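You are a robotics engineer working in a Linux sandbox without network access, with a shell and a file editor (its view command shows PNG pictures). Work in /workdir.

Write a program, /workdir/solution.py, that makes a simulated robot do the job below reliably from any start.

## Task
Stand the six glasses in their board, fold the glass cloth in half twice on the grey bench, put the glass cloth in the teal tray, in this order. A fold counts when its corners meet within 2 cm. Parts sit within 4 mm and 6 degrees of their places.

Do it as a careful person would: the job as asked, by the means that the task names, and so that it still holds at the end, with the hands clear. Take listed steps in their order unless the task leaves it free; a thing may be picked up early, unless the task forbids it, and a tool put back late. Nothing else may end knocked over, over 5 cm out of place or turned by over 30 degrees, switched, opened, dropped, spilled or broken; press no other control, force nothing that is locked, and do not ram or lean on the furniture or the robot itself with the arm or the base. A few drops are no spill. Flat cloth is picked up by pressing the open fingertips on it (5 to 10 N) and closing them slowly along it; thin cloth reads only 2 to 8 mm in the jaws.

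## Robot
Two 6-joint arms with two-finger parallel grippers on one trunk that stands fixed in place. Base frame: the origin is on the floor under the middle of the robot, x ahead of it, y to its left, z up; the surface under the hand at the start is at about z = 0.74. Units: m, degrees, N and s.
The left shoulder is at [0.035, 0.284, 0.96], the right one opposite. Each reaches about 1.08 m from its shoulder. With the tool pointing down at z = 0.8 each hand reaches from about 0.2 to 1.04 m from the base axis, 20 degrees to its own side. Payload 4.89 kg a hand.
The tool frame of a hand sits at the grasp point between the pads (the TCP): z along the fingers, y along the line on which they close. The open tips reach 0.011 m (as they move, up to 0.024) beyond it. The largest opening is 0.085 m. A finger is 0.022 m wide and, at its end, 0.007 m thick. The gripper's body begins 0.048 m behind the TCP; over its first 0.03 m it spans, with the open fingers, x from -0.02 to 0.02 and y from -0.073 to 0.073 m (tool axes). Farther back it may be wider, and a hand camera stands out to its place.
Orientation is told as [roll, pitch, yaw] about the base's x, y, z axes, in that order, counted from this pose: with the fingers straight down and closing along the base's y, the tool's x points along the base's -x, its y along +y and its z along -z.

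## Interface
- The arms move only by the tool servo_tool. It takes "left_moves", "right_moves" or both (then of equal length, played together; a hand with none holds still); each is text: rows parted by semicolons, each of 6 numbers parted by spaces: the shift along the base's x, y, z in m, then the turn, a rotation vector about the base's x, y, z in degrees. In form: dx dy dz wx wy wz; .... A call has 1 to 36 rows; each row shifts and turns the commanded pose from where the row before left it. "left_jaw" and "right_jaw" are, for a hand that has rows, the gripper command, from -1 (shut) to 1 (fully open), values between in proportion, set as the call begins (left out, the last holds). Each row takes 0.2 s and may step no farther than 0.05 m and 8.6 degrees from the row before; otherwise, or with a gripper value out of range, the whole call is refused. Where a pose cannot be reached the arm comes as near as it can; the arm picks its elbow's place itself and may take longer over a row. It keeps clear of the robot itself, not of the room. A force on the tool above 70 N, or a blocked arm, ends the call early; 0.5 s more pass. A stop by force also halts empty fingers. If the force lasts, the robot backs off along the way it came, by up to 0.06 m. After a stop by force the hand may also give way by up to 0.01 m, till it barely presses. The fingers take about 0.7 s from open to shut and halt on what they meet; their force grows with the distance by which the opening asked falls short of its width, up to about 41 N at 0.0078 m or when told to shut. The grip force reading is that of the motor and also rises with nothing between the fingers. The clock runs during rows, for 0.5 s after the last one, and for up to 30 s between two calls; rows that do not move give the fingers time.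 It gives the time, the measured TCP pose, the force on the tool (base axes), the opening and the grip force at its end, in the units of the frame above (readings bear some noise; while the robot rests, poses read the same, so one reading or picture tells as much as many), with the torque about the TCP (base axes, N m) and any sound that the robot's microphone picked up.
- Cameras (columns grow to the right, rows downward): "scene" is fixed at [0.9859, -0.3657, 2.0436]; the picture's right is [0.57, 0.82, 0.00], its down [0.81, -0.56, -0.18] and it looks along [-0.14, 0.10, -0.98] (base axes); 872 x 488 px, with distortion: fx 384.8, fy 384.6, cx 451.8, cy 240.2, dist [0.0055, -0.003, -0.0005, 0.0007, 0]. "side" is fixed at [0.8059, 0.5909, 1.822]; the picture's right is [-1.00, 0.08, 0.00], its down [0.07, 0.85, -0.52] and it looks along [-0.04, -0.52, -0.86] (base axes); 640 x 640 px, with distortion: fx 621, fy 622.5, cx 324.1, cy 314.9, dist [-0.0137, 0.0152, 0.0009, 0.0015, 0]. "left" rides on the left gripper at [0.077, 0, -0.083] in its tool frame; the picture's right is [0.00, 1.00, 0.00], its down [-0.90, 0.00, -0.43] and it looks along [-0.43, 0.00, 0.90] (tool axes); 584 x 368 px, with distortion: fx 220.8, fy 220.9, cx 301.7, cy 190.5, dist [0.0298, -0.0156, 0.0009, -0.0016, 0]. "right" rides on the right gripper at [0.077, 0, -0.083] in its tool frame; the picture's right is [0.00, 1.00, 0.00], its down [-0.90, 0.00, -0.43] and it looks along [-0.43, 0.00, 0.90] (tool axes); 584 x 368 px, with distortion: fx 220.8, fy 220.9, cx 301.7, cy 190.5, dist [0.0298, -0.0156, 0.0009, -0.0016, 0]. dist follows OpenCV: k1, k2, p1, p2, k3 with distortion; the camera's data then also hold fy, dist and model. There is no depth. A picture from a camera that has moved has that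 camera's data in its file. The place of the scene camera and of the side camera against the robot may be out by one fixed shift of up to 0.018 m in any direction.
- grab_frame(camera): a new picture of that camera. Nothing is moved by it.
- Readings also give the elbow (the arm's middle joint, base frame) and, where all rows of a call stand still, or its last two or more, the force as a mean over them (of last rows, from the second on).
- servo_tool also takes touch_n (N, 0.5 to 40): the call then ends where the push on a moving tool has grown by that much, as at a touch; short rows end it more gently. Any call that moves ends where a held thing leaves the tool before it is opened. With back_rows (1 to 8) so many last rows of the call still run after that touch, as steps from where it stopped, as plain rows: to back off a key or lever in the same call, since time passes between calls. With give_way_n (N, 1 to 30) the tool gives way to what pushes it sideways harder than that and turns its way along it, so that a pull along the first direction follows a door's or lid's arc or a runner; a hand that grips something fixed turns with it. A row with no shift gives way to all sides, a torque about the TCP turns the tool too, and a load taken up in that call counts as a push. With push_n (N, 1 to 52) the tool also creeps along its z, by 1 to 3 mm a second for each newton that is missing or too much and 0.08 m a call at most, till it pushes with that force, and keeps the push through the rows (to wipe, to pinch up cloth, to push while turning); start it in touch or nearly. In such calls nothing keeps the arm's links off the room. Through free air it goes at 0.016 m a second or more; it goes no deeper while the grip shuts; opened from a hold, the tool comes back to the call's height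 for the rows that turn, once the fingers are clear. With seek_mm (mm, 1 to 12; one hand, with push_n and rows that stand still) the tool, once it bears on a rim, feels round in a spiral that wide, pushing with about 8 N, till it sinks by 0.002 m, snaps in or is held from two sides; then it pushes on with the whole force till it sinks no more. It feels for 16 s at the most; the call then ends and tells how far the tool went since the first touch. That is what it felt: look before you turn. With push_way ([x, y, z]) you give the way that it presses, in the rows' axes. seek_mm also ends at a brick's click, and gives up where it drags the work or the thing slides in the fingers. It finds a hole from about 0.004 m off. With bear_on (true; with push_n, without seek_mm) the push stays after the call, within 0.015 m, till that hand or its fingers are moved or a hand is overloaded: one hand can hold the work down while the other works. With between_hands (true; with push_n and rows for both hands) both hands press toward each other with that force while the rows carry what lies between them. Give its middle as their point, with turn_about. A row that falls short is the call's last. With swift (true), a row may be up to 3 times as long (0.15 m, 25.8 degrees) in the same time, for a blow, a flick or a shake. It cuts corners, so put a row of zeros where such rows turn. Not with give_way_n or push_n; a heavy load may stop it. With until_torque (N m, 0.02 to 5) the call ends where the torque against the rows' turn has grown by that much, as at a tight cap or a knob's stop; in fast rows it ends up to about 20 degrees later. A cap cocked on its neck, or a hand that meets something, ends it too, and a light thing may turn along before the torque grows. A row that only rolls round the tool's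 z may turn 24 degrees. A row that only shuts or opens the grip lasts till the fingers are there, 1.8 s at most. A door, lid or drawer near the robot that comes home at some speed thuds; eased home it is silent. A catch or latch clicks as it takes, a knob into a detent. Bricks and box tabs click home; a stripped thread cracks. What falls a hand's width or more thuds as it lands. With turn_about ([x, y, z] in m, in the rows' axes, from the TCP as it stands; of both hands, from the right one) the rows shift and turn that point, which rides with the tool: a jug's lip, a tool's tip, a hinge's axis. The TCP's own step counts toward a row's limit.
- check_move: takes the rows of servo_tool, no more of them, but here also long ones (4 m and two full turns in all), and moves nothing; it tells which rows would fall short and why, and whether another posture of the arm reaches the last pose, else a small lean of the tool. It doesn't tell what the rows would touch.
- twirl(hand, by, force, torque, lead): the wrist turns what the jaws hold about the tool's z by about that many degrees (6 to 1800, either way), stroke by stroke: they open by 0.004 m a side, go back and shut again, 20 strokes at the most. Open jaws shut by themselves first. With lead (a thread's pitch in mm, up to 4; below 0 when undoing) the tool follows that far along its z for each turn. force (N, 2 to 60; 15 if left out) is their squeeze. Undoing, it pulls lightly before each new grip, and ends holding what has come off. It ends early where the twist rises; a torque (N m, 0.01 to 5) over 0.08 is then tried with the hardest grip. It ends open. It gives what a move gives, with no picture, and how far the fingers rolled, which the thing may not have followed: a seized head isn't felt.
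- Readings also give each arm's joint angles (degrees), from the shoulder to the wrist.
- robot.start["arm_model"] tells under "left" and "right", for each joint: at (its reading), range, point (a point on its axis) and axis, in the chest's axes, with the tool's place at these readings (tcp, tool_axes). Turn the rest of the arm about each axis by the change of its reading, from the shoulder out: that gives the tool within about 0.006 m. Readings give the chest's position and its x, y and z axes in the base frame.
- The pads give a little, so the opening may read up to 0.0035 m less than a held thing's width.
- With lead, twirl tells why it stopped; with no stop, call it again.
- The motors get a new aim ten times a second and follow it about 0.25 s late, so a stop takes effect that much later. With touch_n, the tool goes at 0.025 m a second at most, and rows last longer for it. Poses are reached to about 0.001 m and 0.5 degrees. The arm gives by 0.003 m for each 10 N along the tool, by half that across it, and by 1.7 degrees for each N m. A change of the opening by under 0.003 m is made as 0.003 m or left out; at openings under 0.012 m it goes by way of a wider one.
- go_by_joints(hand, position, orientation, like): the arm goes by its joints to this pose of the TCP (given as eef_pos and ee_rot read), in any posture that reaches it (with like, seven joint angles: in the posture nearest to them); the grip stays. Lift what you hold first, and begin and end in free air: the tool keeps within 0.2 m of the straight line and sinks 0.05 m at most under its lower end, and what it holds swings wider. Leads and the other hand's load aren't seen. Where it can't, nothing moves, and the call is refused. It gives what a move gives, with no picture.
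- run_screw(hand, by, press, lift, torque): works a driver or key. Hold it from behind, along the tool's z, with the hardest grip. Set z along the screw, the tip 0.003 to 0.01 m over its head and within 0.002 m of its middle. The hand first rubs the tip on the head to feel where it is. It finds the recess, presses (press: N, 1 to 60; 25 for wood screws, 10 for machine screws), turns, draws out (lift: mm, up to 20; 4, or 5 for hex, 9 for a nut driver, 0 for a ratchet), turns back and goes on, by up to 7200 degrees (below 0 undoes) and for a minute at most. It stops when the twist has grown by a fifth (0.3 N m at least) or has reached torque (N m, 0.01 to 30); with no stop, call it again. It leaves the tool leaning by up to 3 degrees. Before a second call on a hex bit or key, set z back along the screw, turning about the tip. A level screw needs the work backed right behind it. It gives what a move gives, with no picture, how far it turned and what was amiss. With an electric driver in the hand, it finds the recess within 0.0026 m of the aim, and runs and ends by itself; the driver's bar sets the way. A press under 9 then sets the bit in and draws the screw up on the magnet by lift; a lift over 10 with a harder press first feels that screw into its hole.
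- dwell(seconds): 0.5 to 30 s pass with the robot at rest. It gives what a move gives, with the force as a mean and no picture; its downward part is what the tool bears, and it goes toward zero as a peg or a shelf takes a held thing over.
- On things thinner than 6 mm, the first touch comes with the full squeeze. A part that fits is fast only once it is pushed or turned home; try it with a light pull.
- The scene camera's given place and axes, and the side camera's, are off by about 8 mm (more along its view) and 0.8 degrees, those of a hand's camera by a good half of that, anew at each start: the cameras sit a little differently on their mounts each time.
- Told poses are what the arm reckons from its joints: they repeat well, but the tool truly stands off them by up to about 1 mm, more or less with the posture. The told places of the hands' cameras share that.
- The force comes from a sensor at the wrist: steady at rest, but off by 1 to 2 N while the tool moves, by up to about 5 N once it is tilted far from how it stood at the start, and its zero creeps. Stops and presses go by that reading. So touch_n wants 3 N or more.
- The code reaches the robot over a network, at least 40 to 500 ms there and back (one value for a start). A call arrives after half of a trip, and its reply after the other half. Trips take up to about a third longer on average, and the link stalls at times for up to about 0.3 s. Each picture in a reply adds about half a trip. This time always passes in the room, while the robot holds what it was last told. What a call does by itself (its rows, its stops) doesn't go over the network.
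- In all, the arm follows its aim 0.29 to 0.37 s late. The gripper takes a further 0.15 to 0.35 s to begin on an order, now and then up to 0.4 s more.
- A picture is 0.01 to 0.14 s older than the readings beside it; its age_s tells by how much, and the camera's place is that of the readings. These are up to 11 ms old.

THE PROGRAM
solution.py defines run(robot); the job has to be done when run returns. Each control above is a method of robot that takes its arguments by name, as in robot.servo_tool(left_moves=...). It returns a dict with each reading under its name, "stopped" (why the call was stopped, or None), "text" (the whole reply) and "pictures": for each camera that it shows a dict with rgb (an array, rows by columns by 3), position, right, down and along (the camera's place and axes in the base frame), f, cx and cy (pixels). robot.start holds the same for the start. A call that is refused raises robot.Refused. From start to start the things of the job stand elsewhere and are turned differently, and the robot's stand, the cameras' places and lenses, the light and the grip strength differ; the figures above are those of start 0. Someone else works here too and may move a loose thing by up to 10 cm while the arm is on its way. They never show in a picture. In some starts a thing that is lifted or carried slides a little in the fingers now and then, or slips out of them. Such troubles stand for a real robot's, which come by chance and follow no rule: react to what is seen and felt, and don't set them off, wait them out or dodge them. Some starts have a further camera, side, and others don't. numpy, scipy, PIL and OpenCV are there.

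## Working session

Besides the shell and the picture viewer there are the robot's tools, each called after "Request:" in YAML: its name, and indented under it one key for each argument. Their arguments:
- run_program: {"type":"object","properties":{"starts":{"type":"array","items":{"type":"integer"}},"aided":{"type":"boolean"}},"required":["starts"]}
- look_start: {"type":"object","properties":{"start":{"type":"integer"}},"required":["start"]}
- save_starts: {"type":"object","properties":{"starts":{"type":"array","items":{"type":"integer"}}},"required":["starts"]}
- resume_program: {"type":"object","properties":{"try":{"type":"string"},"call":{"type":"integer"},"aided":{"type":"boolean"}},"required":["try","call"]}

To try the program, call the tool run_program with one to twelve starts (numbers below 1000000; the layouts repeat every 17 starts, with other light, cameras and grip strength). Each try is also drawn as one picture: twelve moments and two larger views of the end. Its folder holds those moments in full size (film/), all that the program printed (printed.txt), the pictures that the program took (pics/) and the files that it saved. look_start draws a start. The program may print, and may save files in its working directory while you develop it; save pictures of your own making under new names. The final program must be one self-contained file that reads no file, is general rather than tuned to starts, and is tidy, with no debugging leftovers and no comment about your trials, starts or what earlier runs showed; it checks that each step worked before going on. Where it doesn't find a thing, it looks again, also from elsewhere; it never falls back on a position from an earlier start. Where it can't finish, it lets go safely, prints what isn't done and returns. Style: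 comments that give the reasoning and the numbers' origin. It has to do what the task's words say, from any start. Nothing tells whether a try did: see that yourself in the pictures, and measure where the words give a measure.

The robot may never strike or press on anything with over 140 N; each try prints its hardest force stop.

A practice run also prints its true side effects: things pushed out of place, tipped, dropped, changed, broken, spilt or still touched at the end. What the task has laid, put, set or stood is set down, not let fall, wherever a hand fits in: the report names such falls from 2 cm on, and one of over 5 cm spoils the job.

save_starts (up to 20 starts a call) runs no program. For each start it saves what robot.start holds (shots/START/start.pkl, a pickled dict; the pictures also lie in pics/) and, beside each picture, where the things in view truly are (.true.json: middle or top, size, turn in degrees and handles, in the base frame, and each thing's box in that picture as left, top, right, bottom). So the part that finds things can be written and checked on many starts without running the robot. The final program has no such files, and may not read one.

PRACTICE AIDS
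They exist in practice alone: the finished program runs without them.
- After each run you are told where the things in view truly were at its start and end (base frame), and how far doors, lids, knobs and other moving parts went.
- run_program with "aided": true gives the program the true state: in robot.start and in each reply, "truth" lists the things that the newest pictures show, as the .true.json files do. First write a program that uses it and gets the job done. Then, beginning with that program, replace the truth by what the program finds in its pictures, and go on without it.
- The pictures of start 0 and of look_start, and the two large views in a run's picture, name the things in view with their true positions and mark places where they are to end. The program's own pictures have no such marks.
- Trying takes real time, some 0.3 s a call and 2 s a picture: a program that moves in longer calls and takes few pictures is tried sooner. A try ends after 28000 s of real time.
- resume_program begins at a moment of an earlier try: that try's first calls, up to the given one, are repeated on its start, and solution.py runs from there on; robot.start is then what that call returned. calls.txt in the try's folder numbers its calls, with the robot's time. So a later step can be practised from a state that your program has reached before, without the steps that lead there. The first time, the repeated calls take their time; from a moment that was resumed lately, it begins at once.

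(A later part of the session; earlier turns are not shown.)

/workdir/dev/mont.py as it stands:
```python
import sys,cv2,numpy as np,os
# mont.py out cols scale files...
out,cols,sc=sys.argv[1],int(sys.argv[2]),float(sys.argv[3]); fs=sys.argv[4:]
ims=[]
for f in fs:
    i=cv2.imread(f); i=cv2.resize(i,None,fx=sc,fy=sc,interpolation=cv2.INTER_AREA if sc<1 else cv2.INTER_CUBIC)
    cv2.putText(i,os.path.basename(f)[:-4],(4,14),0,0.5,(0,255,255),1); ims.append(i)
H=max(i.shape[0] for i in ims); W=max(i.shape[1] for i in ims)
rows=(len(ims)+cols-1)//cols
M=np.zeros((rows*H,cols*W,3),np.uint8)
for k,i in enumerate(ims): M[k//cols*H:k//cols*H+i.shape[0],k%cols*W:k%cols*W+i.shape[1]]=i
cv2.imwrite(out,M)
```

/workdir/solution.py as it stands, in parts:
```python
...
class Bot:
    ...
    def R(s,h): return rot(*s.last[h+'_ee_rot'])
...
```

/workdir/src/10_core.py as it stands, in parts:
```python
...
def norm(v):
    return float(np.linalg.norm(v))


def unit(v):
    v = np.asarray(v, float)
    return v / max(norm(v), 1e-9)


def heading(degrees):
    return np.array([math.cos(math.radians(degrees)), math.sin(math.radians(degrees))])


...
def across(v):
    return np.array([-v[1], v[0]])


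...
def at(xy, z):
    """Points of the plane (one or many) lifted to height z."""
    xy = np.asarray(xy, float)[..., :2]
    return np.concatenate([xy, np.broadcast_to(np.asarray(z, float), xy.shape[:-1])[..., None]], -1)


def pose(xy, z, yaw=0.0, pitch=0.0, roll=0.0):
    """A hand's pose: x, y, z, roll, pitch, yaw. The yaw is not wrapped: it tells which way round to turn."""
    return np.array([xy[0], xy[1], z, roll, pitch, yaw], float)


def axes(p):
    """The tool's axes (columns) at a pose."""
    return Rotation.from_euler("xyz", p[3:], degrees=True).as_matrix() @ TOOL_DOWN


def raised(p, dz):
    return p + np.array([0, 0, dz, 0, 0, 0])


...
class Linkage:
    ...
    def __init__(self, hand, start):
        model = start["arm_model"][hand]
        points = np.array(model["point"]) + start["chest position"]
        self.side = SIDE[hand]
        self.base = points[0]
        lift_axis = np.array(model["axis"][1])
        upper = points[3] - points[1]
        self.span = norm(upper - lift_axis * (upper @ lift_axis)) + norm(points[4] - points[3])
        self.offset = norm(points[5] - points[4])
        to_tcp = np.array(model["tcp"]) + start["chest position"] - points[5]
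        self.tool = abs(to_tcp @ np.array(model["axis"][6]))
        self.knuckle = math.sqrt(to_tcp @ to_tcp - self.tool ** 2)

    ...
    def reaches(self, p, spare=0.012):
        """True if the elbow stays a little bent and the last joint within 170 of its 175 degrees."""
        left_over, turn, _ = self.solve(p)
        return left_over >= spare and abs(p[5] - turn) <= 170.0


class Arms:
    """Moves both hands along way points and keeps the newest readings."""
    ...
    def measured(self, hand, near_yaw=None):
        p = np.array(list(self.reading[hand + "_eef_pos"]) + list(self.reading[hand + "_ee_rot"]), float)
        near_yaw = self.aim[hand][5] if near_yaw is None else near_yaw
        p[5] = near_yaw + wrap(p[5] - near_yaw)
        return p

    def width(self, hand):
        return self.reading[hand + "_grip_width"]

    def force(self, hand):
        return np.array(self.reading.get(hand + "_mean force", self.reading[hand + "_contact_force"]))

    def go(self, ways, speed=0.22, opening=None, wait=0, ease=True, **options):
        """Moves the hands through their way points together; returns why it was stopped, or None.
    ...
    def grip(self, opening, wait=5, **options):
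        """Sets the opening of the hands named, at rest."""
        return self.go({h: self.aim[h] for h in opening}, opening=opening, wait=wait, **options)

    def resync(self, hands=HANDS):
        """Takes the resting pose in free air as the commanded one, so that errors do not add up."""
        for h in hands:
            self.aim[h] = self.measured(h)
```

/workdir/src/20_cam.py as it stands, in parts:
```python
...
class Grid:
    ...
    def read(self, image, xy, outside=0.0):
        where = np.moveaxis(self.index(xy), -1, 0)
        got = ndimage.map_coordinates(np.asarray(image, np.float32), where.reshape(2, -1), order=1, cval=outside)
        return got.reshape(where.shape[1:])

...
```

View /workdir/pics/m.png

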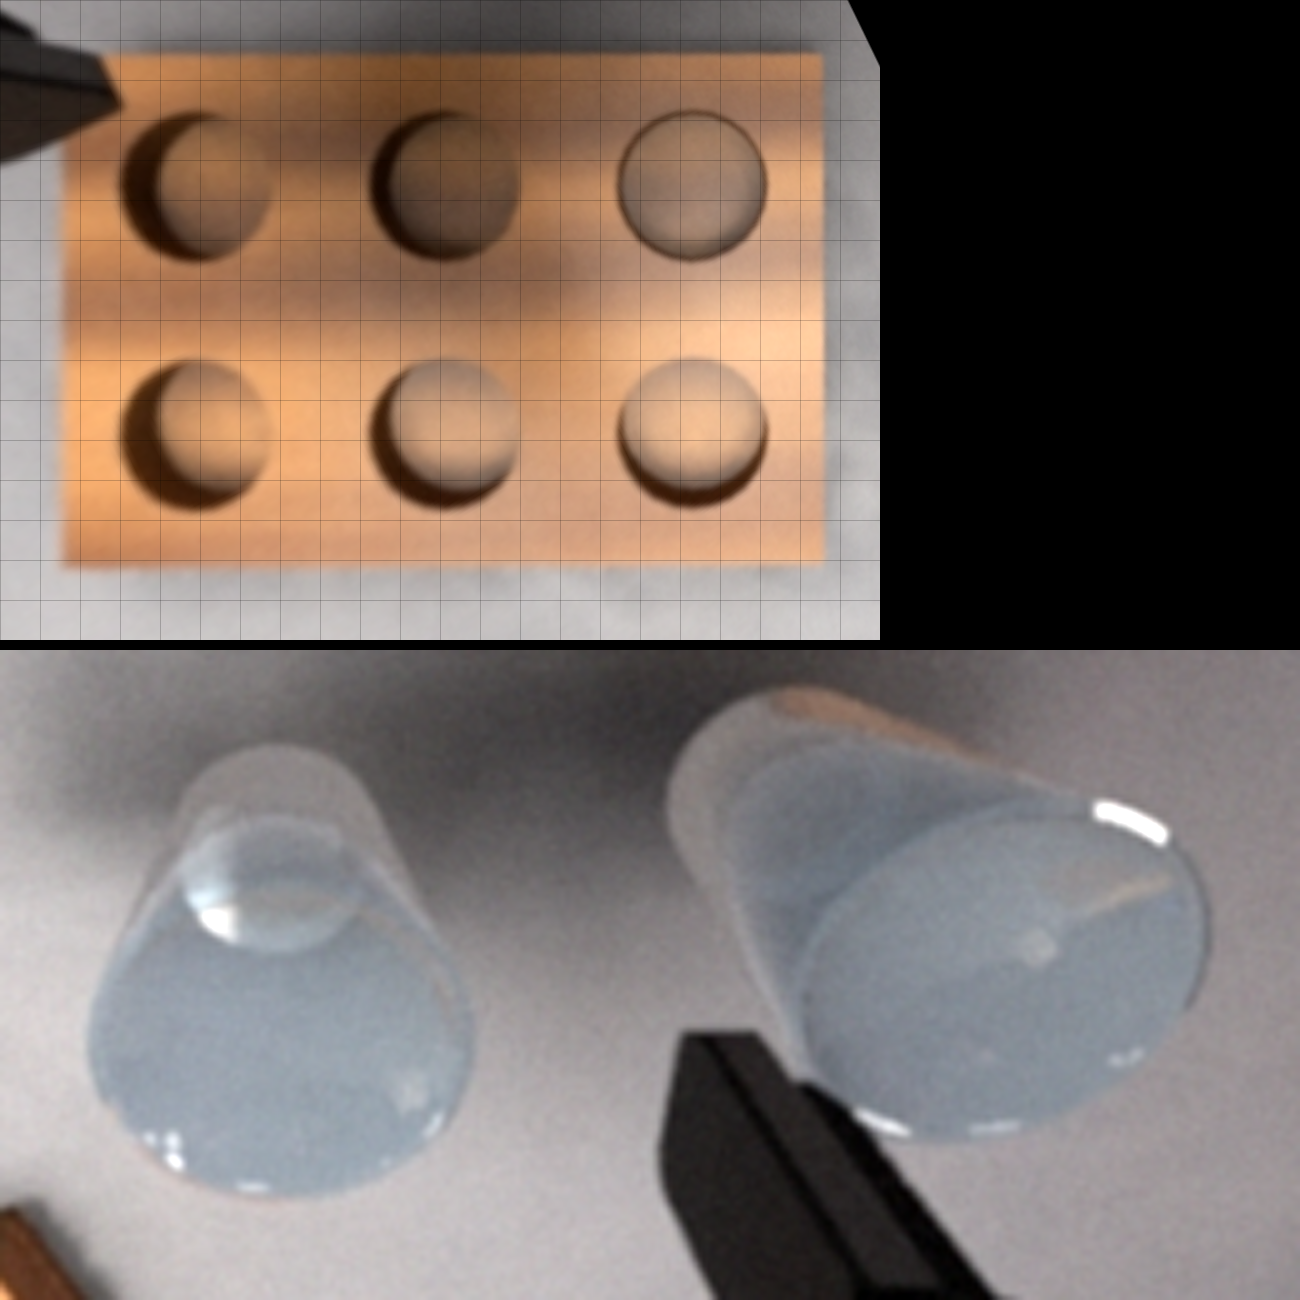

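```bash
cd /workdir; python3 - <<'E'
import re
s=open('src/10_core.py').read()
s=s.replace("self.offset = norm(points[5] - points[4])","self.offset = abs((points[5] - self.base) @ lift_axis)")
open('src/10_core.py','w').write(s)
E
cat > src/40_glassplan.py <<'E'


# ---------------------------------------------------------------- planning the glasses

def box_points(x, y, z, step=0.006):
    """Points that fill a box, given as three (low, high) pairs."""
    ticks = [np.linspace(a, b, max(2, math.ceil((b - a) / step) + 1)) for a, b in (x, y, z)]
    return np.stack(np.meshgrid(*ticks), -1).reshape(-1, 3)


def hand_points(opening):
    """The hand as points in the tool's axes: the description's sizes, the rest judged from pictures."""
    half = opening / 2
    finger = np.vstack([box_points((-0.011, 0.011), (half, half + 0.008), (0.010, 0.022)),
                        box_points((-0.011, 0.011), (half, half + 0.013), (-0.016, 0.010)),
                        box_points((-0.014, 0.014), (half, half + 0.024), (-0.030, -0.016)),
                        box_points((-0.020, 0.020), (half - 0.01, half + 0.034), (-0.048, -0.030), 0.01)])
    return np.vstack([finger, finger * [1, -1, 1],
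                      box_points((-0.02, 0.02), (-0.073, 0.073), (-0.078, -0.048), 0.012),
                      box_points((-0.04, 0.04), (-0.06, 0.06), (-0.13, -0.078), 0.015),
                      box_points((0.052, 0.102), (-0.025, 0.025), (-0.11, -0.063), 0.012)])


def clearance(p, points, glasses):
    """Least distance between the hand at a pose and standing glasses (x, y, rim height)."""
    if not len(glasses):
        return 1.0
    glasses = np.asarray(glasses)
    world = p[:3] + points @ axes(p).T
    aside = np.linalg.norm(world[:, None, :2] - glasses[:, :2], axis=2) - 0.023
    above = world[:, None, 2] - glasses[:, 2]
    return float(np.maximum(aside, above).min())


def glass_pose(xy, foot, yaw, lean):
    """The hand's pose with a glass's rim 4 mm behind the TCP, which leaves 26 mm of pad below the rim."""
    p = pose(xy, foot + 0.06, yaw, lean)
    p[:3] += 0.004 * axes(p)[:, 2]
    return p


def glass_yaws(linkage, xy, foot, lean, others, opening, lift):
    """The yaws at which the hand reaches a glass here and lift above, each with its clearance."""
    points = hand_points(opening)
    found = []
    for yaw in np.arange(-200.0, 180.0, 5.0):
        p = glass_pose(xy, foot, yaw, lean)
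        if linkage.reaches(p, 0.006) and linkage.reaches(raised(p, lift), 0.006):
            found.append((yaw, clearance(p, points, others)))
    return found
E
cat > dev/build.sh <<'E'
#!/bin/bash
# build.sh extra.py : solution.py = library parts + extra
cd /workdir; cat src/[0-8]*.py "$@" > solution.py; python3 -m py_compile solution.py
E
chmod +x dev/build.sh
cat > dev/aid.py <<'E'


import time, json
np.set_printoptions(precision=4,suppress=True,linewidth=200)
class Spy:
    """dev only: passes calls on, keeps the truth, logs"""
    def __init__(s,r):
        s.r=r; s.start=r.start; s.Refused=r.Refused; s.T={}; s.note(r.start); s.t0=time.time(); s.n=0; s.verbose=False; s.t=0
    def note(s,o):
        if o.get('truth'):
            s.last=o['truth']
            for t in o['truth']: s.T[t['name']]=t
    def __getattr__(s,n):
        f=getattr(s.r,n)
        def g(**k):
            o=f(**k); s.note(o); s.n+=1; s.t=o.get('t') or s.t
            if o.get('stopped'): print('   [%d t=%.1f]'%(s.n,s.t),'STOP',o['stopped'][:110])
            snd=[l for l in o.get('text','').split('\n') if 'sound' in l or 'heard' in l or 'short' in l or 'could not' in l]
            if snd: print('   [%d]'%s.n,snd)
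            return o
        return g
    def things(s,name): return [t for t in s.last if t['name']==name]
def look_pose(target,dist,yaw,pitch=0,row=-0.3,col=0.0):
    p=pose((0,0),0,yaw,pitch); R=axes(p)
    d=unit(np.array([-0.43,0,0.90])+row*np.array([-0.90,0,-0.43])+col*np.array([0,1.,0]))
    p[:3]=np.array(target)-R@(np.array([0.077,0,-0.083])+dist*d); return p
E
cat > dev/x_glass.py <<'E'

def aided_glasses(robot,A,pics=True):
    L=A.linkage['left']; h='left'
    A.go({'right':pose((0.45,-0.45),1.05),'left':pose((0.45,0.45),1.05)}); robot.grab_frame(camera='scene')
    G=[np.array(t['centre'][:2]) for t in robot.things('tasting glass')]
    bd=robot.T['tasting board']; c=np.array(bd['centre'][:2]); u=heading(bd['yaw'])
    H=[c+i*0.064*u+j*0.032*across(u) for i in(-1,0,1) for j in(-1,1)]
    H.sort(key=lambda p:-norm(p-L.base[:2]))
    if pics:
        for hand,yaw,dist in (('left',0,0.22),('left',-60,0.28),('left',50,0.2),('right',10,0.3),('right',70,0.25),('right',-30,0.3)):
            for pitch in range(0,-60,-5):
                p=look_pose(at(c,0.76),dist,yaw,pitch)
                if A.linkage[hand].reaches(p) and p[2]>0.86: break
            else: print('no look',hand,yaw); continue
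            if hand=='right' and A.aim['left'][1]<0.55: A.go({'left':pose((0.4,0.6),1.05)})
            A.go({hand:p},wait=1); robot.grab_frame(camera=hand); print('look',hand,p,A.measured(hand)-p)
        A.go({'right':pose((0.45,-0.45),1.05)})
        A.go({'left':look_pose(at(np.mean(G,0),0.74),0.36,0)}); robot.grab_frame(camera='left')
    placed=[]
    for hole in H:
        g=min(G,key=lambda p:norm(p-c)); G=[p for p in G if p is not g]
        best=None
        for lean in (0,-8,-15,15,20,25,30,35,40,45):
            ys=[(y,cl) for y,cl in glass_yaws(L,hole,0.748,lean,placed,0.053,0.03) if cl>0.004]
            ps=[(y,cl) for y,cl in glass_yaws(L,g,0.74,lean,[at(p,0.8) for p in G]+placed,0.066,0.06) if cl>0.004]
            if ys and ps:
                best=min(((abs(y-y2)+abs(y2-A.aim[h][5])*0.5-10000*min(cl,0.01)-10000*min(cl2,0.01),y,y2,cl,cl2) for y,cl in ys for y2,cl2 in ps)); break
        if best is None: print('NO PLAN',hole); G.append(g); continue
        _,yp,yg,cl,cl2=best; print('glass',g,'hole',hole,'lean',lean,best)
        pg=glass_pose(g,0.74,yg,lean)
        A.go({h:[pose(A.aim[h],max(0.88,A.aim[h][2]),A.aim[h][5],A.aim[h][4]),raised(pg,0.09),raised(pg,0.06)]},opening={h:0.066},wait=1)
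        robot.grab_frame(camera=h)
        tg=min(robot.things('tasting glass'),key=lambda t:norm(np.array(t['centre'][:2])-g))
        if norm(np.array(tg['centre'][:2])-g)>0.002:
            print('MOVED',g,tg); g=np.array(tg['centre'][:2]); pg=glass_pose(g,0.74,yg,lean); A.go({h:raised(pg,0.06)})
        A.go({h:pg},speed=0.12)
        A.grip({h:0.036},wait=4); print(' grip',A.width(h),A.reading['left_grasp_force'],A.force(h),A.measured(h)-pg)
        ph=glass_pose(hole,0.748,yp,lean)
        A.go({h:[raised(pg,0.085),raised(ph,0.075),raised(ph,0.022)]},wait=1); print(' carry',A.width(h),A.measured(h)-raised(ph,0.022))
        robot.grab_frame(camera=h); print(' ',min(robot.things('tasting glass'),key=lambda t:norm(np.array(t['centre'][:2])-hole)),robot.T['tasting board']['centre'])
        st=A.go({h:raised(ph,-0.005)},speed=0.02,ease=False,touch_n=4); print(' down',A.measured(h)-ph,A.force(h))
        A.grip({h:0.053},wait=3)
        A.go({h:raised(A.aim[h],0.07)}); A.resync([h])
        placed.append(at(hole,0.808))
        robot.grab_frame(camera=h); print(' ',min(robot.things('tasting glass'),key=lambda t:norm(np.array(t['centre'][:2])-hole)), 't',robot.t,time.time()-robot.t0)
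    A.go({h:[raised(A.aim[h],0.05),pose((0.5,0.45),1.05)]}); robot.grab_frame(camera='scene')
def run(robot):
    robot=Spy(robot); A=Arms(robot)
    aided_glasses(robot,A)
E
dev/build.sh dev/aid.py dev/x_glass.py
```

```text
(no output)
```

Request:
run_program:
  starts: [0,1,15,13]
  aided: true

```text
start 0: the program ran to its end; ended at 131 s after 79 calls; force stops 0; side effects: none; picture: runs/004_start0/film.png
truly, at the start (base frame, m): tasting board middle [0.894, 0.167, 0.75], turned -154.0 degrees; tasting glass middle [0.617, -0.039, 0.77], turned -131.0 degrees; tasting glass middle [0.7, 0.235, 0.77], turned 172.0 degrees; tasting glass middle [0.541, 0.29, 0.77], turned -137.0 degrees; tasting glass middle [0.581, 0.105, 0.77], turned -35.0 degrees; tasting glass middle [0.691, 0.316, 0.77], turned -8.0 degrees; tasting glass middle [0.746, -0.007, 0.77], turned -59.0 degrees; glass cloth middle [0.657, -0.157, 0.761], its own corners [[0.655, -0.058, 0.755], [0.741, -0.105, 0.742], [0.697, -0.145, 0.794], [0.507, -0.246, 0.744]], 26% lying open; grey bench top [0.83, -0.15, 0.74], turned -90.0 degrees; linen tray top [0.722, -0.43, 0.744], turned -93.0 degrees; teal tray middle [0.722, -0.43, 0.752], turned -93.0 degrees
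truly, at the end (base frame, m): tasting board middle [0.894, 0.167, 0.75], turned -154.0 degrees; tasting glass middle [0.851, 0.11, 0.776], turned -131.0 degrees; tasting glass middle [0.966, 0.164, 0.776], turned 170.0 degrees; tasting glass middle [0.823, 0.167, 0.776], turned -137.0 degrees; tasting glass middle [0.88, 0.194, 0.776], turned -35.0 degrees; tasting glass middle [0.909, 0.137, 0.776], turned -8.0 degrees; tasting glass middle [0.937, 0.223, 0.776], turned -59.0 degrees; glass cloth middle [0.657, -0.157, 0.761], its own corners [[0.655, -0.058, 0.755], [0.741, -0.105, 0.742], [0.697, -0.145, 0.794], [0.507, -0.246, 0.744]], 26% lying open; grey bench top [0.83, -0.15, 0.74], turned -90.0 degrees; linen tray top [0.722, -0.43, 0.744], turned -93.0 degrees; teal tray middle [0.722, -0.43, 0.752], turned -93.0 degrees
  0.1958] lean 0 (np.float64(-199.85), np.float64(-20.0), np.float64(-20.0), 0.011090892975712932, 0.0574945141884167)
 grip 0.0453 40.7 [-0.22 -0.31  0.83] [ 0.0006 -0.0006 -0.0001 -0.2    -0.1     0.1   ]
 carry 0.0453 [ 0.0006 -0.001  -0.0005 -0.2    -0.1     0.1   ]
  {'name': 'tasting glass', 'centre': [0.88, 0.194, 0.8], 'size': [0.046, 0.045, 0.06], 'yaw': -35.0, 'tilt': 0, 'foot_top_z': [0.77, 0.83]} [0.894, 0.167, 0.75]
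   [54 t=92.6] STOP stopped in row 7 (left hand): the force on the tool changed by as much as was asked; the commanded pose now li
 down [ 0.0006 -0.001  -0.002  -0.2    -0.1     0.1   ] [-0.1  0.1  0.9]
  {'name': 'tasting glass', 'centre': [0.88, 0.194, 0.776], 'size': [0.046, 0.045, 0.06], 'yaw': -35.0, 'tilt': 0, 'foot_top_z': [0.746, 0.806]} t 95.7 116.35854411125183
glass [ 0.617 -0.039] hole [0.8505 0.1102] lean 0 (np.float64(-199.95), np.float64(-20.0), np.float64(-20.0), 0.011090892975712932, 0.24255951824740254)
 grip 0.0453 32.6 [-0.52  0.25  1.15] [-0.0004  0.0001 -0.0009  0.      0.3     0.2   ]
 carry 0.0453 [ 0.0003 -0.0002 -0.0004  0.      0.3     0.1   ]
  {'name': 'tasting glass', 'centre': [0.851, 0.11, 0.8], 'size': [0.046, 0.045, 0.06], 'yaw': -131.0, 'tilt': 0, 'foot_top_z': [0.77, 0.831]} [0.894, 0.167, 0.75]
   [64 t=108.0] STOP stopped in row 7 (left hand): the force on the tool changed by as much as was asked; the commanded pose now li
 down [ 0.0002  0.     -0.0027  0.      0.3     0.1   ] [-0.4  0.4  0.5]
  {'name': 'tasting glass', 'centre': [0.851, 0.11, 0.776], 'size': [0.046, 0.045, 0.06], 'yaw': -131.0, 'tilt': 0, 'foot_top_z': [0.746, 0.806]} t 111.1 134.09048438072205
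glass [0.541 0.29 ] hole [0.8224 0.1677] lean 0 (np.float64(-199.9), np.float64(-20.0), np.float64(-20.0), 0.011090892975712932, 0.2877721435735569)
 grip 0.0453 32.9 [-0.2   0.07  0.14] [ 0.     -0.0003  0.0003 -0.1     0.1     0.1   ]
 carry 0.0453 [ 0.0005 -0.0008 -0.0003 -0.1     0.1     0.1   ]
  {'name': 'tasting glass', 'centre': [0.823, 0.166, 0.8], 'size': [0.046, 0.045, 0.06], 'yaw': -137.0, 'tilt': 0, 'foot_top_z': [0.769, 0.83]} [0.894, 0.167, 0.75]
   [74 t=123.8] STOP stopped in row 7 (left hand): the force on the tool changed by as much as was asked; the commanded pose now li
 down [ 0.0004 -0.0007 -0.0017 -0.1     0.1     0.1   ] [-0.6  0.7  0.8]
  {'name': 'tasting glass', 'centre': [0.823, 0.167, 0.776], 'size': [0.046, 0.045, 0.06], 'yaw': -137.0, 'tilt': 0, 'foot_top_z': [0.746, 0.806]} t 126.9 154.04515051841736

start 1: the program ran to its end; ended at 135 s after 82 calls; force stops 0; side effects: none; picture: runs/004_start1/film.png
truly, at the start (base frame, m): tasting board middle [0.835, 0.023, 0.75], turned -95.0 degrees; tasting glass middle [0.5, 0.268, 0.77], turned -143.0 degrees; tasting glass middle [0.587, 0.037, 0.77], turned 98.0 degrees; tasting glass middle [0.764, 0.248, 0.77], turned 125.0 degrees; tasting glass middle [0.544, 0.368, 0.77], turned 25.0 degrees; tasting glass middle [0.661, 0.151, 0.77], turned 177.0 degrees; tasting glass middle [0.784, 0.344, 0.77], turned 136.0 degrees; glass cloth middle [0.636, -0.231, 0.761], its own corners [[0.627, -0.133, 0.755], [0.708, -0.168, 0.742], [0.681, -0.213, 0.808], [0.557, -0.34, 0.741]], 24% lying open; grey bench top [0.78, -0.15, 0.74], turned -90.0 degrees; linen tray top [0.743, -0.47, 0.744], turned -89.0 degrees; teal tray middle [0.743, -0.47, 0.752],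 turned -89.0 degrees
truly, at the end (base frame, m): tasting board middle [0.835, 0.023, 0.75], turned -95.0 degrees; tasting glass middle [0.803, 0.026, 0.776], turned -149.0 degrees; tasting glass middle [0.872, 0.084, 0.776], turned 98.0 degrees; tasting glass middle [0.866, 0.021, 0.776], turned 125.0 degrees; tasting glass middle [0.81, 0.09, 0.776], turned 25.0 degrees; tasting glass middle [0.673, 0.199, 0.76], turned -169.0 degrees; tasting glass middle [0.798, -0.038, 0.776], turned 136.0 degrees; glass cloth middle [0.636, -0.231, 0.761], its own corners [[0.627, -0.133, 0.755], [0.708, -0.168, 0.742], [0.681, -0.213, 0.808], [0.557, -0.34, 0.741]], 24% lying open; grey bench top [0.78, -0.15, 0.74], turned -90.0 degrees; linen tray top [0.743, -0.47, 0.744], turned -89.0 degrees; teal tray middle [0.743, -0.47, 0.752], turned -89.0 degrees
 0.71] [ 0.0008 -0.0001 -0.0005  0.      0.1     0.    ]
 carry 0.0452 [ 0.0003  0.0003 -0.0005  0.      0.1     0.    ]
  {'name': 'tasting glass', 'centre': [0.797, -0.038, 0.8], 'size': [0.046, 0.045, 0.06], 'yaw': 136.0, 'tilt': 0, 'foot_top_z': [0.77, 0.83]} [0.835, 0.023, 0.75]
   [56 t=96.3] STOP stopped in row 7 (left hand): the force on the tool changed by as much as was asked; the commanded pose now li
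 down [ 0.0008  0.0004 -0.0024  0.      0.1     0.    ] [-0.6 -0.8  0.6]
  {'name': 'tasting glass', 'centre': [0.798, -0.038, 0.776], 'size': [0.046, 0.045, 0.06], 'yaw': 136.0, 'tilt': 0, 'foot_top_z': [0.746, 0.806]} t 99.4 121.34125709533691
glass [0.5   0.268] hole [0.8031 0.0258] lean 0 (np.float64(-200.0), np.float64(40.0), np.float64(40.0), 0.011734878240900158, 0.05499216973631559)
MOVED [0.5   0.268] {'name': 'tasting glass', 'centre': [0.489, 0.211, 0.77], 'size': [0.046, 0.045, 0.06], 'yaw': -149.0, 'tilt': 0, 'foot_top_z': [0.74, 0.8]}
 grip 0.0452 16.6 [-0.64 -0.89  0.24] [-0.0005  0.0001  0.0007  0.      0.1     0.    ]
 carry 0.0452 [-0.0006 -0.0003  0.0002  0.      0.1     0.    ]
  {'name': 'tasting glass', 'centre': [0.803, 0.027, 0.8], 'size': [0.046, 0.045, 0.06], 'yaw': -149.0, 'tilt': 0, 'foot_top_z': [0.77, 0.83]} [0.835, 0.023, 0.75]
   [67 t=113.2] STOP stopped in row 7 (left hand): the force on the tool changed by as much as was asked; the commanded pose now li
 down [-0.0006 -0.0003 -0.0013  0.      0.1     0.    ] [-0.6 -0.6  0.3]
  {'name': 'tasting glass', 'centre': [0.803, 0.026, 0.776], 'size': [0.046, 0.045, 0.06], 'yaw': -149.0, 'tilt': 0, 'foot_top_z': [0.746, 0.806]} t 116.0 140.1104552745819
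glass [0.544 0.368] hole [0.8087 0.0895] lean 0 (np.float64(-200.0), np.float64(40.0), np.float64(40.0), 0.011734878240900158, 0.3327121486031102)
 grip 0.0452 15.8 [-0.58 -0.51  0.88] [ 0.0004  0.0001 -0.0002  0.4     0.     -0.1   ]
 carry 0.0452 [ 0.0007 -0.      0.0002  0.3     0.      0.    ]
  {'name': 'tasting glass', 'centre': [0.809, 0.09, 0.8], 'size': [0.046, 0.045, 0.06], 'yaw': 25.0, 'tilt': 0, 'foot_top_z': [0.77, 0.83]} [0.835, 0.023, 0.75]
   [77 t=128.8] STOP stopped in row 7 (left hand): the force on the tool changed by as much as was asked; the commanded pose now li
 down [ 0.0007 -0.0002 -0.0018  0.4     0.     -0.1   ] [-0.5 -0.6  0.1]
  {'name': 'tasting glass', 'centre': [0.81, 0.09, 0.776], 'size': [0.046, 0.045, 0.06], 'yaw': 25.0, 'tilt': 0, 'foot_top_z': [0.746, 0.806]} t 131.7 160.38747000694275

start 15: the program ran to its end; ended at 129 s after 63 calls; force stops 0; side effects: none; picture: runs/004_start15/film.png
truly, at the start (base frame, m): tasting board middle [1.043, 0.325, 0.75], turned -11.0 degrees; tasting glass middle [0.814, 0.331, 0.77], turned -97.0 degrees; tasting glass middle [0.658, 0.196, 0.77], turned 71.0 degrees; tasting glass middle [0.811, 0.542, 0.77], turned -35.0 degrees; tasting glass middle [0.723, 0.519, 0.77], turned 46.0 degrees; tasting glass middle [0.86, 0.452, 0.77], turned -24.0 degrees; tasting glass middle [0.705, 0.29, 0.77], turned -51.0 degrees; glass cloth middle [0.78, -0.032, 0.76], its own corners [[0.812, 0.062, 0.747], [0.846, -0.014, 0.741], [0.829, -0.044, 0.756], [0.61, -0.091, 0.741]], 27% lying open; grey bench top [0.93, 0.05, 0.74], turned -90.0 degrees; linen tray top [0.838, -0.274, 0.744], turned -97.0 degrees
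truly, at the end (base frame, m): tasting board middle [1.043, 0.325, 0.75], turned -11.0 degrees; tasting glass middle [1.05, 0.357, 0.776], turned -96.0 degrees; tasting glass middle [0.658, 0.196, 0.77], turned 71.0 degrees; tasting glass middle [1.037, 0.293, 0.776], turned -40.0 degrees; tasting glass middle [0.975, 0.305, 0.776], turned 46.0 degrees; tasting glass middle [1.113, 0.344, 0.776], turned -24.0 degrees; tasting glass middle [0.987, 0.368, 0.776], turned -51.0 degrees; glass cloth middle [0.78, -0.032, 0.76], its own corners [[0.812, 0.062, 0.747], [0.846, -0.014, 0.741], [0.829, -0.044, 0.756], [0.61, -0.091, 0.741]], 27% lying open; grey bench top [0.93, 0.05, 0.74], turned -90.0 degrees; linen tray top [0.838, -0.274, 0.744], turned -97.0 degrees
(np.float64(-129.69037780070008), np.float64(130.0), np.float64(135.0), 0.004959037780070008, 0.010908455868809327)
 grip 0.0451 37.3 [-0.49  0.74 -0.52] [-0.0001 -0.0002  0.0003 -0.1     0.1    -0.2   ]
 carry 0.0451 [-0.0004 -0.0007 -0.0004 -0.1     0.      0.1   ]
  {'name': 'tasting glass', 'centre': [1.037, 0.293, 0.8], 'size': [0.046, 0.045, 0.06], 'yaw': -40.0, 'tilt': 0, 'foot_top_z': [0.769, 0.83]} [1.043, 0.325, 0.75]
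   [38 t=79.5] STOP stopped in row 7 (left hand): the force on the tool changed by as much as was asked; the commanded pose now li
 down [-0.0002 -0.0005 -0.0021 -0.1     0.      0.    ] [-0.7  0.9  0.2]
  {'name': 'tasting glass', 'centre': [1.037, 0.293, 0.776], 'size': [0.046, 0.045, 0.06], 'yaw': -40.0, 'tilt': 0, 'foot_top_z': [0.746, 0.806]} t 83.3 92.45648884773254
glass [0.705 0.29 ] hole [0.9863 0.3686] lean -8 (np.float64(-149.95), np.float64(30.0), np.float64(30.0), 0.011609658589043066, 0.0400274579658113)
 grip 0.0448 37.2 [-0.08 -1.14  0.32] [ 0.0005 -0.0011  0.0004  0.2    -0.1    -0.1   ]
 carry 0.0448 [ 0.0005 -0.0012  0.0003  0.2    -0.1    -0.1   ]
  {'name': 'tasting glass', 'centre': [0.987, 0.368, 0.8], 'size': [0.046, 0.045, 0.06], 'yaw': -51.0, 'tilt': 0, 'foot_top_z': [0.77, 0.83]} [1.043, 0.325, 0.75]
   [48 t=100.0] STOP stopped in row 7 (left hand): the force on the tool changed by as much as was asked; the commanded pose now li
 down [ 0.0003 -0.0011 -0.002   0.2    -0.1    -0.1   ] [ 0.  -0.8  0.9]
  {'name': 'tasting glass', 'centre': [0.987, 0.368, 0.776], 'size': [0.046, 0.045, 0.06], 'yaw': -51.0, 'tilt': 0, 'foot_top_z': [0.746, 0.806]} t 103.9 116.21688961982727
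glass [0.723 0.519] hole [0.9741 0.3058] lean -8 (np.float64(-188.37423295760016), np.float64(35.0), np.float64(35.0), 0.009092423295760016, 0.2091055725033678)
 grip 0.0451 37.4 [-0.2  -0.49  0.66] [ 0.0003 -0.0002 -0.0005 -0.4     0.1    -0.2   ]
 carry 0.0451 [ 0.0003 -0.0002 -0.0012 -0.4     0.1    -0.2   ]
  {'name': 'tasting glass', 'centre': [0.975, 0.305, 0.8], 'size': [0.046, 0.045, 0.06], 'yaw': 46.0, 'tilt': 1, 'foot_top_z': [0.77, 0.83]} [1.043, 0.325, 0.75]
   [58 t=119.4] STOP stopped in row 7 (left hand): the force on the tool changed by as much as was asked; the commanded pose now li
 down [ 0.0007 -0.     -0.0025 -0.3     0.     -0.2   ] [ 0.2 -0.9  0.7]
  {'name': 'tasting glass', 'centre': [0.975, 0.305, 0.776], 'size': [0.046, 0.045, 0.06], 'yaw': 46.0, 'tilt': 0, 'foot_top_z': [0.746, 0.806]} t 123.2 138.6120958328247

start 13: the program ran to its end; ended at 132 s after 78 calls; force stops 0; side effects: none; picture: runs/004_start13/film.png
truly, at the start (base frame, m): tasting board middle [0.737, 0.31, 0.75], turned -180.0 degrees; tasting glass middle [0.53, 0.127, 0.77], turned 22.0 degrees; tasting glass middle [0.524, 0.303, 0.77], turned 49.0 degrees; tasting glass middle [0.538, 0.222, 0.77], turned -60.0 degrees; tasting glass middle [0.586, 0.404, 0.77], turned -4.0 degrees; tasting glass middle [0.487, 0.446, 0.77], turned 46.0 degrees; tasting glass middle [0.633, 0.189, 0.77], turned 57.0 degrees; glass cloth middle [0.656, 0.014, 0.76], its own corners [[0.661, 0.115, 0.752], [0.726, 0.056, 0.742], [0.669, 0.001, 0.787], [0.541, -0.053, 0.743]], 26% lying open; grey bench top [0.78, 0.0, 0.74], turned -90.0 degrees; linen tray top [0.773, -0.403, 0.744], turned -102.0 degrees; teal tray middle [0.773, -0.403, 0.752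], turned -102.0 degrees
truly, at the end (base frame, m): tasting board middle [0.737, 0.31, 0.75], turned -180.0 degrees; tasting glass middle [0.672, 0.278, 0.776], turned 22.0 degrees; tasting glass middle [0.738, 0.278, 0.776], turned 49.0 degrees; tasting glass middle [0.736, 0.343, 0.776], turned -60.0 degrees; tasting glass middle [0.639, 0.456, 0.76], turned -39.0 degrees; tasting glass middle [0.673, 0.342, 0.776], turned 46.0 degrees; tasting glass middle [0.801, 0.277, 0.776], turned 57.0 degrees; glass cloth middle [0.656, 0.014, 0.76], its own corners [[0.661, 0.115, 0.752], [0.726, 0.056, 0.742], [0.669, 0.001, 0.787], [0.541, -0.053, 0.743]], 26% lying open; grey bench top [0.78, 0.0, 0.74], turned -90.0 degrees; linen tray top [0.773, -0.403, 0.744], turned -102.0 degrees; teal tray middle [0.773, -0.403, 0.752], turned -102.0 degrees
 0.222] hole [0.737 0.342] lean 0 (np.float64(-199.9), np.float64(-45.0), np.float64(-45.0), 0.01173487824090011, 0.026000000000000023)
 grip 0.0452 17.6 [0.11 0.46 0.61] [-0.0003 -0.0001  0.0004 -0.2     0.1     0.3   ]
 carry 0.0452 [-0.0001  0.0006  0.0004 -0.3     0.2     0.3   ]
  {'name': 'tasting glass', 'centre': [0.737, 0.343, 0.8], 'size': [0.046, 0.045, 0.06], 'yaw': -60.0, 'tilt': 0, 'foot_top_z': [0.77, 0.83]} [0.737, 0.31, 0.75]
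   [53 t=93.4] STOP stopped in row 7 (left hand): the force on the tool changed by as much as was asked; the commanded pose now li
 down [ 0.0006  0.0004 -0.0016 -0.2     0.1     0.3   ] [-0.4  0.   1.5]
  {'name': 'tasting glass', 'centre': [0.736, 0.343, 0.776], 'size': [0.046, 0.045, 0.06], 'yaw': -60.0, 'tilt': 0, 'foot_top_z': [0.746, 0.806]} t 96.6 113.51348042488098
glass [0.53  0.127] hole [0.673 0.278] lean 0 (np.float64(-199.85), np.float64(-45.0), np.float64(-45.0), 0.011734878240900033, 0.15820712891904573)
 grip 0.0452 17.5 [-0.52  0.03  0.46] [-0.0004 -0.0004  0.0005 -0.1    -0.1    -0.2   ]
 carry 0.0452 [-0.0008  0.0001 -0.0004 -0.1     0.     -0.2   ]
  {'name': 'tasting glass', 'centre': [0.672, 0.278, 0.799], 'size': [0.046, 0.045, 0.06], 'yaw': 22.0, 'tilt': 0, 'foot_top_z': [0.769, 0.83]} [0.737, 0.31, 0.75]
   [63 t=109.3] STOP stopped in row 7 (left hand): the force on the tool changed by as much as was asked; the commanded pose now li
 down [-0.0008 -0.0003 -0.0016 -0.1     0.     -0.2   ] [-0.1 -0.2  0.8]
  {'name': 'tasting glass', 'centre': [0.672, 0.278, 0.776], 'size': [0.046, 0.045, 0.06], 'yaw': 22.0, 'tilt': 0, 'foot_top_z': [0.746, 0.806]} t 112.5 135.6496777534485
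glass [0.487 0.446] hole [0.673 0.342] lean 0 (np.float64(-199.9), np.float64(-45.0), np.float64(-45.0), 0.011734878240900033, 0.18732807300728133)
 grip 0.0452 17.2 [-0.11  0.02  0.86] [ 0.0001  0.0004  0.0011 -0.1     0.     -0.2   ]
 carry 0.0452 [-0.0001  0.0003  0.0004 -0.1     0.     -0.2   ]
  {'name': 'tasting glass', 'centre': [0.673, 0.342, 0.8], 'size': [0.046, 0.045, 0.06], 'yaw': 46.0, 'tilt': 0, 'foot_top_z': [0.769, 0.83]} [0.737, 0.31, 0.75]
   [73 t=125.0] STOP stopped in row 7 (left hand): the force on the tool changed by as much as was asked; the commanded pose now li
 down [ 0.0004  0.0001 -0.001  -0.1     0.     -0.2   ] [0.  0.  1.9]
  {'name': 'tasting glass', 'centre': [0.673, 0.342, 0.776], 'size': [0.046, 0.045, 0.06], 'yaw': 46.0, 'tilt': 0, 'foot_top_z': [0.746, 0.806]} t 128.2 155.20797729492188
```

```bash
cd /workdir; for s in 1 13; do grep -v "^look" runs/004_start$s/printed.txt | cut -c1-230 | sed 's/np.float64//g' | head -24 | grep -v "tasting glass.*'tilt': 0"; echo; done; grep -E "^glass|NO PLAN|look" runs/004_start15/printed.txt | sed 's/np.float64//g'| cut -c1-200
```

```text
glass [0.661 0.151] hole [ 0.8613 -0.0435] lean -8 ((-200.0), (0.0), (0.0), 1.0, 0.040788333005427835)
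 grip 0.0449 15.2 [-0.9  -0.53  1.11] [ 0.0004  0.0004  0.0007  0.1    -0.1    -0.1   ]
   [23 t=42.8] STOP stopped in row 6 (left hand): the held thing left the tool; the commanded pose is now the measured one
 carry 0.0357 [-0.1112  0.1076  0.055   0.2     0.1    -0.1   ]
 down [-0.0018  0.002  -0.007   0.2     0.1    -0.1   ] [-1.1 -0.3  0. ]
glass [0.764 0.248] hole [0.8669 0.0202] lean 0 ((-179.95), (40.0), (40.0), 0.011734878240900165, 0.034082594146289995)
 grip 0.0452 17.1 [-1.11 -0.47  0.98] [ 0.0003  0.      0.0007 -0.2     0.1     0.    ]
 carry 0.0452 [ 0.0003  0.0004 -0.0003 -0.1     0.2     0.    ]
   [36 t=67.1] STOP stopped in row 7 (left hand): the force on the tool changed by as much as was asked; the commanded pose now li
 down [ 0.0004  0.0004 -0.0012 -0.2     0.1     0.    ] [-0.4 -0.6  0.9]
glass [0.587 0.037] hole [0.8725 0.084 ] lean 0 ((-200.0), (40.0), (40.0), 0.011734878240900151, 0.1484210431705552)
 grip 0.0452 16.4 [-0.56 -0.56  0.58] [-0.0005  0.      0.0008  0.     -0.1     0.    ]
 carry 0.0452 [-0.0007 -0.0005  0.0012  0.     -0.1     0.    ]
   [46 t=81.5] STOP stopped in row 7 (left hand): the force on the tool changed by as much as was asked; the commanded pose now li
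 down [-0.0004 -0.0004 -0.0013  0.     -0.1     0.    ] [-0.4 -0.6  0.8]
glass [0.784 0.344] hole [ 0.7975 -0.038 ] lean 0 ((-200.0), (40.0), (40.0), 0.011734878240900179, 0.1389069101488225)
 grip 0.0452 17.8 [-0.34 -0.63  0.71] [ 0.0008 -0.0001 -0.0005  0.      0.1     0.    ]
 carry 0.0452 [ 0.0003  0.0003 -0.0005  0.      0.1     0.    ]

no look right -30
glass [0.633 0.189] hole [0.801 0.278] lean 0 ((-200.0), (0.0), (0.0), 1.0, 0.0520095993856786)
 grip 0.0449 21.6 [ 0.27 -0.18  0.7 ] [-0.0007 -0.0015 -0.0002  0.      0.     -0.2   ]
 carry 0.0449 [-0.0008 -0.0007 -0.0004  0.      0.     -0.2   ]
   [23 t=45.6] STOP stopped in row 7 (left hand): the force on the tool changed by as much as was asked; the commanded pose now li
 down [-0.0009 -0.0009 -0.0021  0.      0.     -0.2   ] [-0.1  0.1  0.7]
glass [0.586 0.404] hole [0.801 0.342] lean 0 ((-177.6), (-45.0), (-45.0), 0.01173487824090011, 0.026000000000000023)
 grip 0.036 0.0 [ 0.74 -0.08  0.51] [ 0.0002 -0.0007 -0.0002  0.      0.2     0.2   ]
 carry 0.036 [ 0.0006 -0.0004 -0.0007  0.      0.2     0.2   ]
 down [ 0.0003 -0.0004 -0.0059  0.      0.2     0.2   ] [ 0.  -0.3  1.3]
glass [0.524 0.303] hole [0.737 0.278] lean 0 ((-199.9), (-45.0), (-45.0), 0.011734878240900123, 0.026000000000000023)
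 grip 0.0452 18.1 [0.26 0.22 0.67] [ 0.0005  0.0003  0.      0.3    -0.1    -0.3   ]
 carry 0.0452 [ 0.      0.0001 -0.0007  0.2    -0.1    -0.3   ]
   [43 t=77.6] STOP stopped in row 7 (left hand): the force on the tool changed by as much as was asked; the commanded pose now li
 down [ 0.0006  0.     -0.0024  0.3    -0.1    -0.3   ] [0.5 0.  1.1]
glass [0.538 0.222] hole [0.737 0.342] lean 0 ((-199.9), (-45.0), (-45.0), 0.01173487824090011, 0.026000000000000023)
 grip 0.0452 17.6 [0.11 0.46 0.61] [-0.0003 -0.0001  0.0004 -0.2     0.1     0.3   ]
 carry 0.0452 [-0.0001  0.0006  0.0004 -0.3     0.2     0.3   ]

look left [  1.0254   0.325    0.9001   0.     -25.       0.    ] [ 0.0001 -0.0001  0.0001 -0.1     0.      0.2   ]
look left [  1.0093   0.3834   0.9447   0.     -30.     -60.    ] [-0.0001 -0.0001  0.0011 -0.2    -0.1     0.    ]
look left [  1.0251   0.3037   0.8804   0.     -35.      50.    ] [ 0.0007 -0.0002  0.001   0.1     0.      0.    ]
no look right 10
no look right 70
no look right -30
glass [0.86  0.452] hole [1.1119 0.3442] lean 45 ((-120.0), (160.0), (160.0), 1.0, 0.014944596489202135)
NO PLAN [1.0997 0.2814]
glass [0.814 0.331] hole [1.0491 0.3564] lean 20 ((-197.6), (165.0), (165.0), 0.02676003812484662, 0.037837044542587385)
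glass [0.811 0.542] hole [1.0369 0.2936] lean 25 ((-129.69037780070008), (130.0), (135.0), 0.004959037780070008, 0.010908455868809327)
glass [0.705 0.29 ] hole [0.9863 0.3686] lean -8 ((-149.95), (30.0), (30.0), 0.011609658589043066, 0.0400274579658113)
glass [0.723 0.519] hole [0.9741 0.3058] lean -8 ((-188.37423295760016), (35.0), (35.0), 0.009092423295760016, 0.2091055725033678)
```

```bash
cd /workdir; sed -n 22,30p runs/004_start13/printed.txt | cut -c1-200; grep -n "tilt': [1-9]" runs/004_start1/printed.txt runs/004_start13/printed.txt | cut -c1-250; ls runs/004_start13/pics/*.png | xargs -n1 basename | tr '\n' ' '; echo; ls runs/004_start1/pics/*.png | xargs -n1 basename | tr '\n' ' '; echo;  ls runs/004_start15/pics/*.png | xargs -n1 basename | tr '\n' ' '
```

```text
 carry 0.0452 [ 0.      0.0001 -0.0007  0.2    -0.1    -0.3   ]
  {'name': 'tasting glass', 'centre': [0.737, 0.278, 0.799], 'size': [0.046, 0.045, 0.06], 'yaw': 49.0, 'tilt': 0, 'foot_top_z': [0.769, 0.83]} [0.737, 0.31, 0.75]
   [43 t=77.6] STOP stopped in row 7 (left hand): the force on the tool changed by as much as was asked; the commanded pose now li
 down [ 0.0006  0.     -0.0024  0.3    -0.1    -0.3   ] [0.5 0.  1.1]
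  {'name': 'tasting glass', 'centre': [0.738, 0.278, 0.776], 'size': [0.046, 0.045, 0.06], 'yaw': 49.0, 'tilt': 0, 'foot_top_z': [0.746, 0.806]} t 80.8 91.77522397041321
glass [0.538 0.222] hole [0.737 0.342] lean 0 (np.float64(-199.9), np.float64(-45.0), np.float64(-45.0), 0.01173487824090011, 0.026000000000000023)
 grip 0.0452 17.6 [0.11 0.46 0.61] [-0.0003 -0.0001  0.0004 -0.2     0.1     0.3   ]
 carry 0.0452 [-0.0001  0.0006  0.0004 -0.3     0.2     0.3   ]
  {'name': 'tasting glass', 'centre': [0.737, 0.343, 0.8], 'size': [0.046, 0.045, 0.06], 'yaw': -60.0, 'tilt': 0, 'foot_top_z': [0.77, 0.83]} [0.737, 0.31, 0.75]
000_left.png 000_right.png 000_scene.png 000_side.png 002_scene.png 004_left.png 007_left.png 009_left.png 013_right.png 016_right.png 020_left.png 023_left.png 028_left.png 033_left.png 035_left.png 040_left.png 045_left.png 048_left.png 053_left.png 058_left.png 060_left.png 065_left.png 070_left.png 073_left.png 078_left.png 083_left.png 085_left.png 090_left.png 095_left.png 097_scene.png 
000_left.png 000_right.png 000_scene.png 000_side.png 002_scene.png 004_left.png 007_left.png 009_left.png 013_right.png 016_right.png 018_right.png 022_left.png 025_left.png 030_left.png 037_left.png 039_left.png 044_left.png 049_left.png 052_left.png 057_left.png 062_left.png 064_left.png 069_left.png 074_left.png 077_left.png 083_left.png 087_left.png 090_left.png 095_left.png 099_left.png 102_scene.png 
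000_left.png 000_right.png 000_scene.png 000_side.png 002_scene.png 004_left.png 007_left.png 010_left.png 013_left.png 017_left.png 022_left.png 027_left.png 030_left.png 035_left.png 040_left.png 043_left.png 048_left.png 053_left.png 056_left.png 061_left.png 066_left.png 069_left.png 074_left.png 079_left.png 081_scene.png 
```

```bash
cd /workdir; sed -n 7,21p runs/004_start13/printed.txt | cut -c1-170; python3 dev/mont.py pics/m.png 3 1 runs/004_start13/pics/{023,028,033,035,040,048}_left.png runs/004_start15/pics/{004,017,022,027,043,048}_left.png
```

```text
glass [0.633 0.189] hole [0.801 0.278] lean 0 (np.float64(-200.0), np.float64(0.0), np.float64(0.0), 1.0, 0.0520095993856786)
 grip 0.0449 21.6 [ 0.27 -0.18  0.7 ] [-0.0007 -0.0015 -0.0002  0.      0.     -0.2   ]
 carry 0.0449 [-0.0008 -0.0007 -0.0004  0.      0.     -0.2   ]
  {'name': 'tasting glass', 'centre': [0.801, 0.277, 0.8], 'size': [0.046, 0.045, 0.06], 'yaw': 57.0, 'tilt': 0, 'foot_top_z': [0.77, 0.83]} [0.737, 0.31, 0.75]
   [23 t=45.6] STOP stopped in row 7 (left hand): the force on the tool changed by as much as was asked; the commanded pose now li
 down [-0.0009 -0.0009 -0.0021  0.      0.     -0.2   ] [-0.1  0.1  0.7]
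  {'name': 'tasting glass', 'centre': [0.801, 0.277, 0.776], 'size': [0.046, 0.045, 0.06], 'yaw': 57.0, 'tilt': 0, 'foot_top_z': [0.746, 0.806]} t 48.8 52.15783739089966
glass [0.586 0.404] hole [0.801 0.342] lean 0 (np.float64(-177.6), np.float64(-45.0), np.float64(-45.0), 0.01173487824090011, 0.026000000000000023)
 grip 0.036 0.0 [ 0.74 -0.08  0.51] [ 0.0002 -0.0007 -0.0002  0.      0.2     0.2   ]
 carry 0.036 [ 0.0006 -0.0004 -0.0007  0.      0.2     0.2   ]
  {'name': 'tasting glass', 'centre': [0.801, 0.277, 0.776], 'size': [0.046, 0.045, 0.06], 'yaw': 57.0, 'tilt': 0, 'foot_top_z': [0.746, 0.806]} [0.737, 0.31, 0.75]
 down [ 0.0003 -0.0004 -0.0059  0.      0.2     0.2   ] [ 0.  -0.3  1.3]
  {'name': 'tasting glass', 'centre': [0.801, 0.277, 0.776], 'size': [0.046, 0.045, 0.06], 'yaw': 57.0, 'tilt': 0, 'foot_top_z': [0.746, 0.806]} t 64.7 70.72128081321716
glass [0.524 0.303] hole [0.737 0.278] lean 0 (np.float64(-199.9), np.float64(-45.0), np.float64(-45.0), 0.011734878240900123, 0.026000000000000023)
 grip 0.0452 18.1 [0.26 0.22 0.67] [ 0.0005  0.0003  0.      0.3    -0.1    -0.3   ]
```

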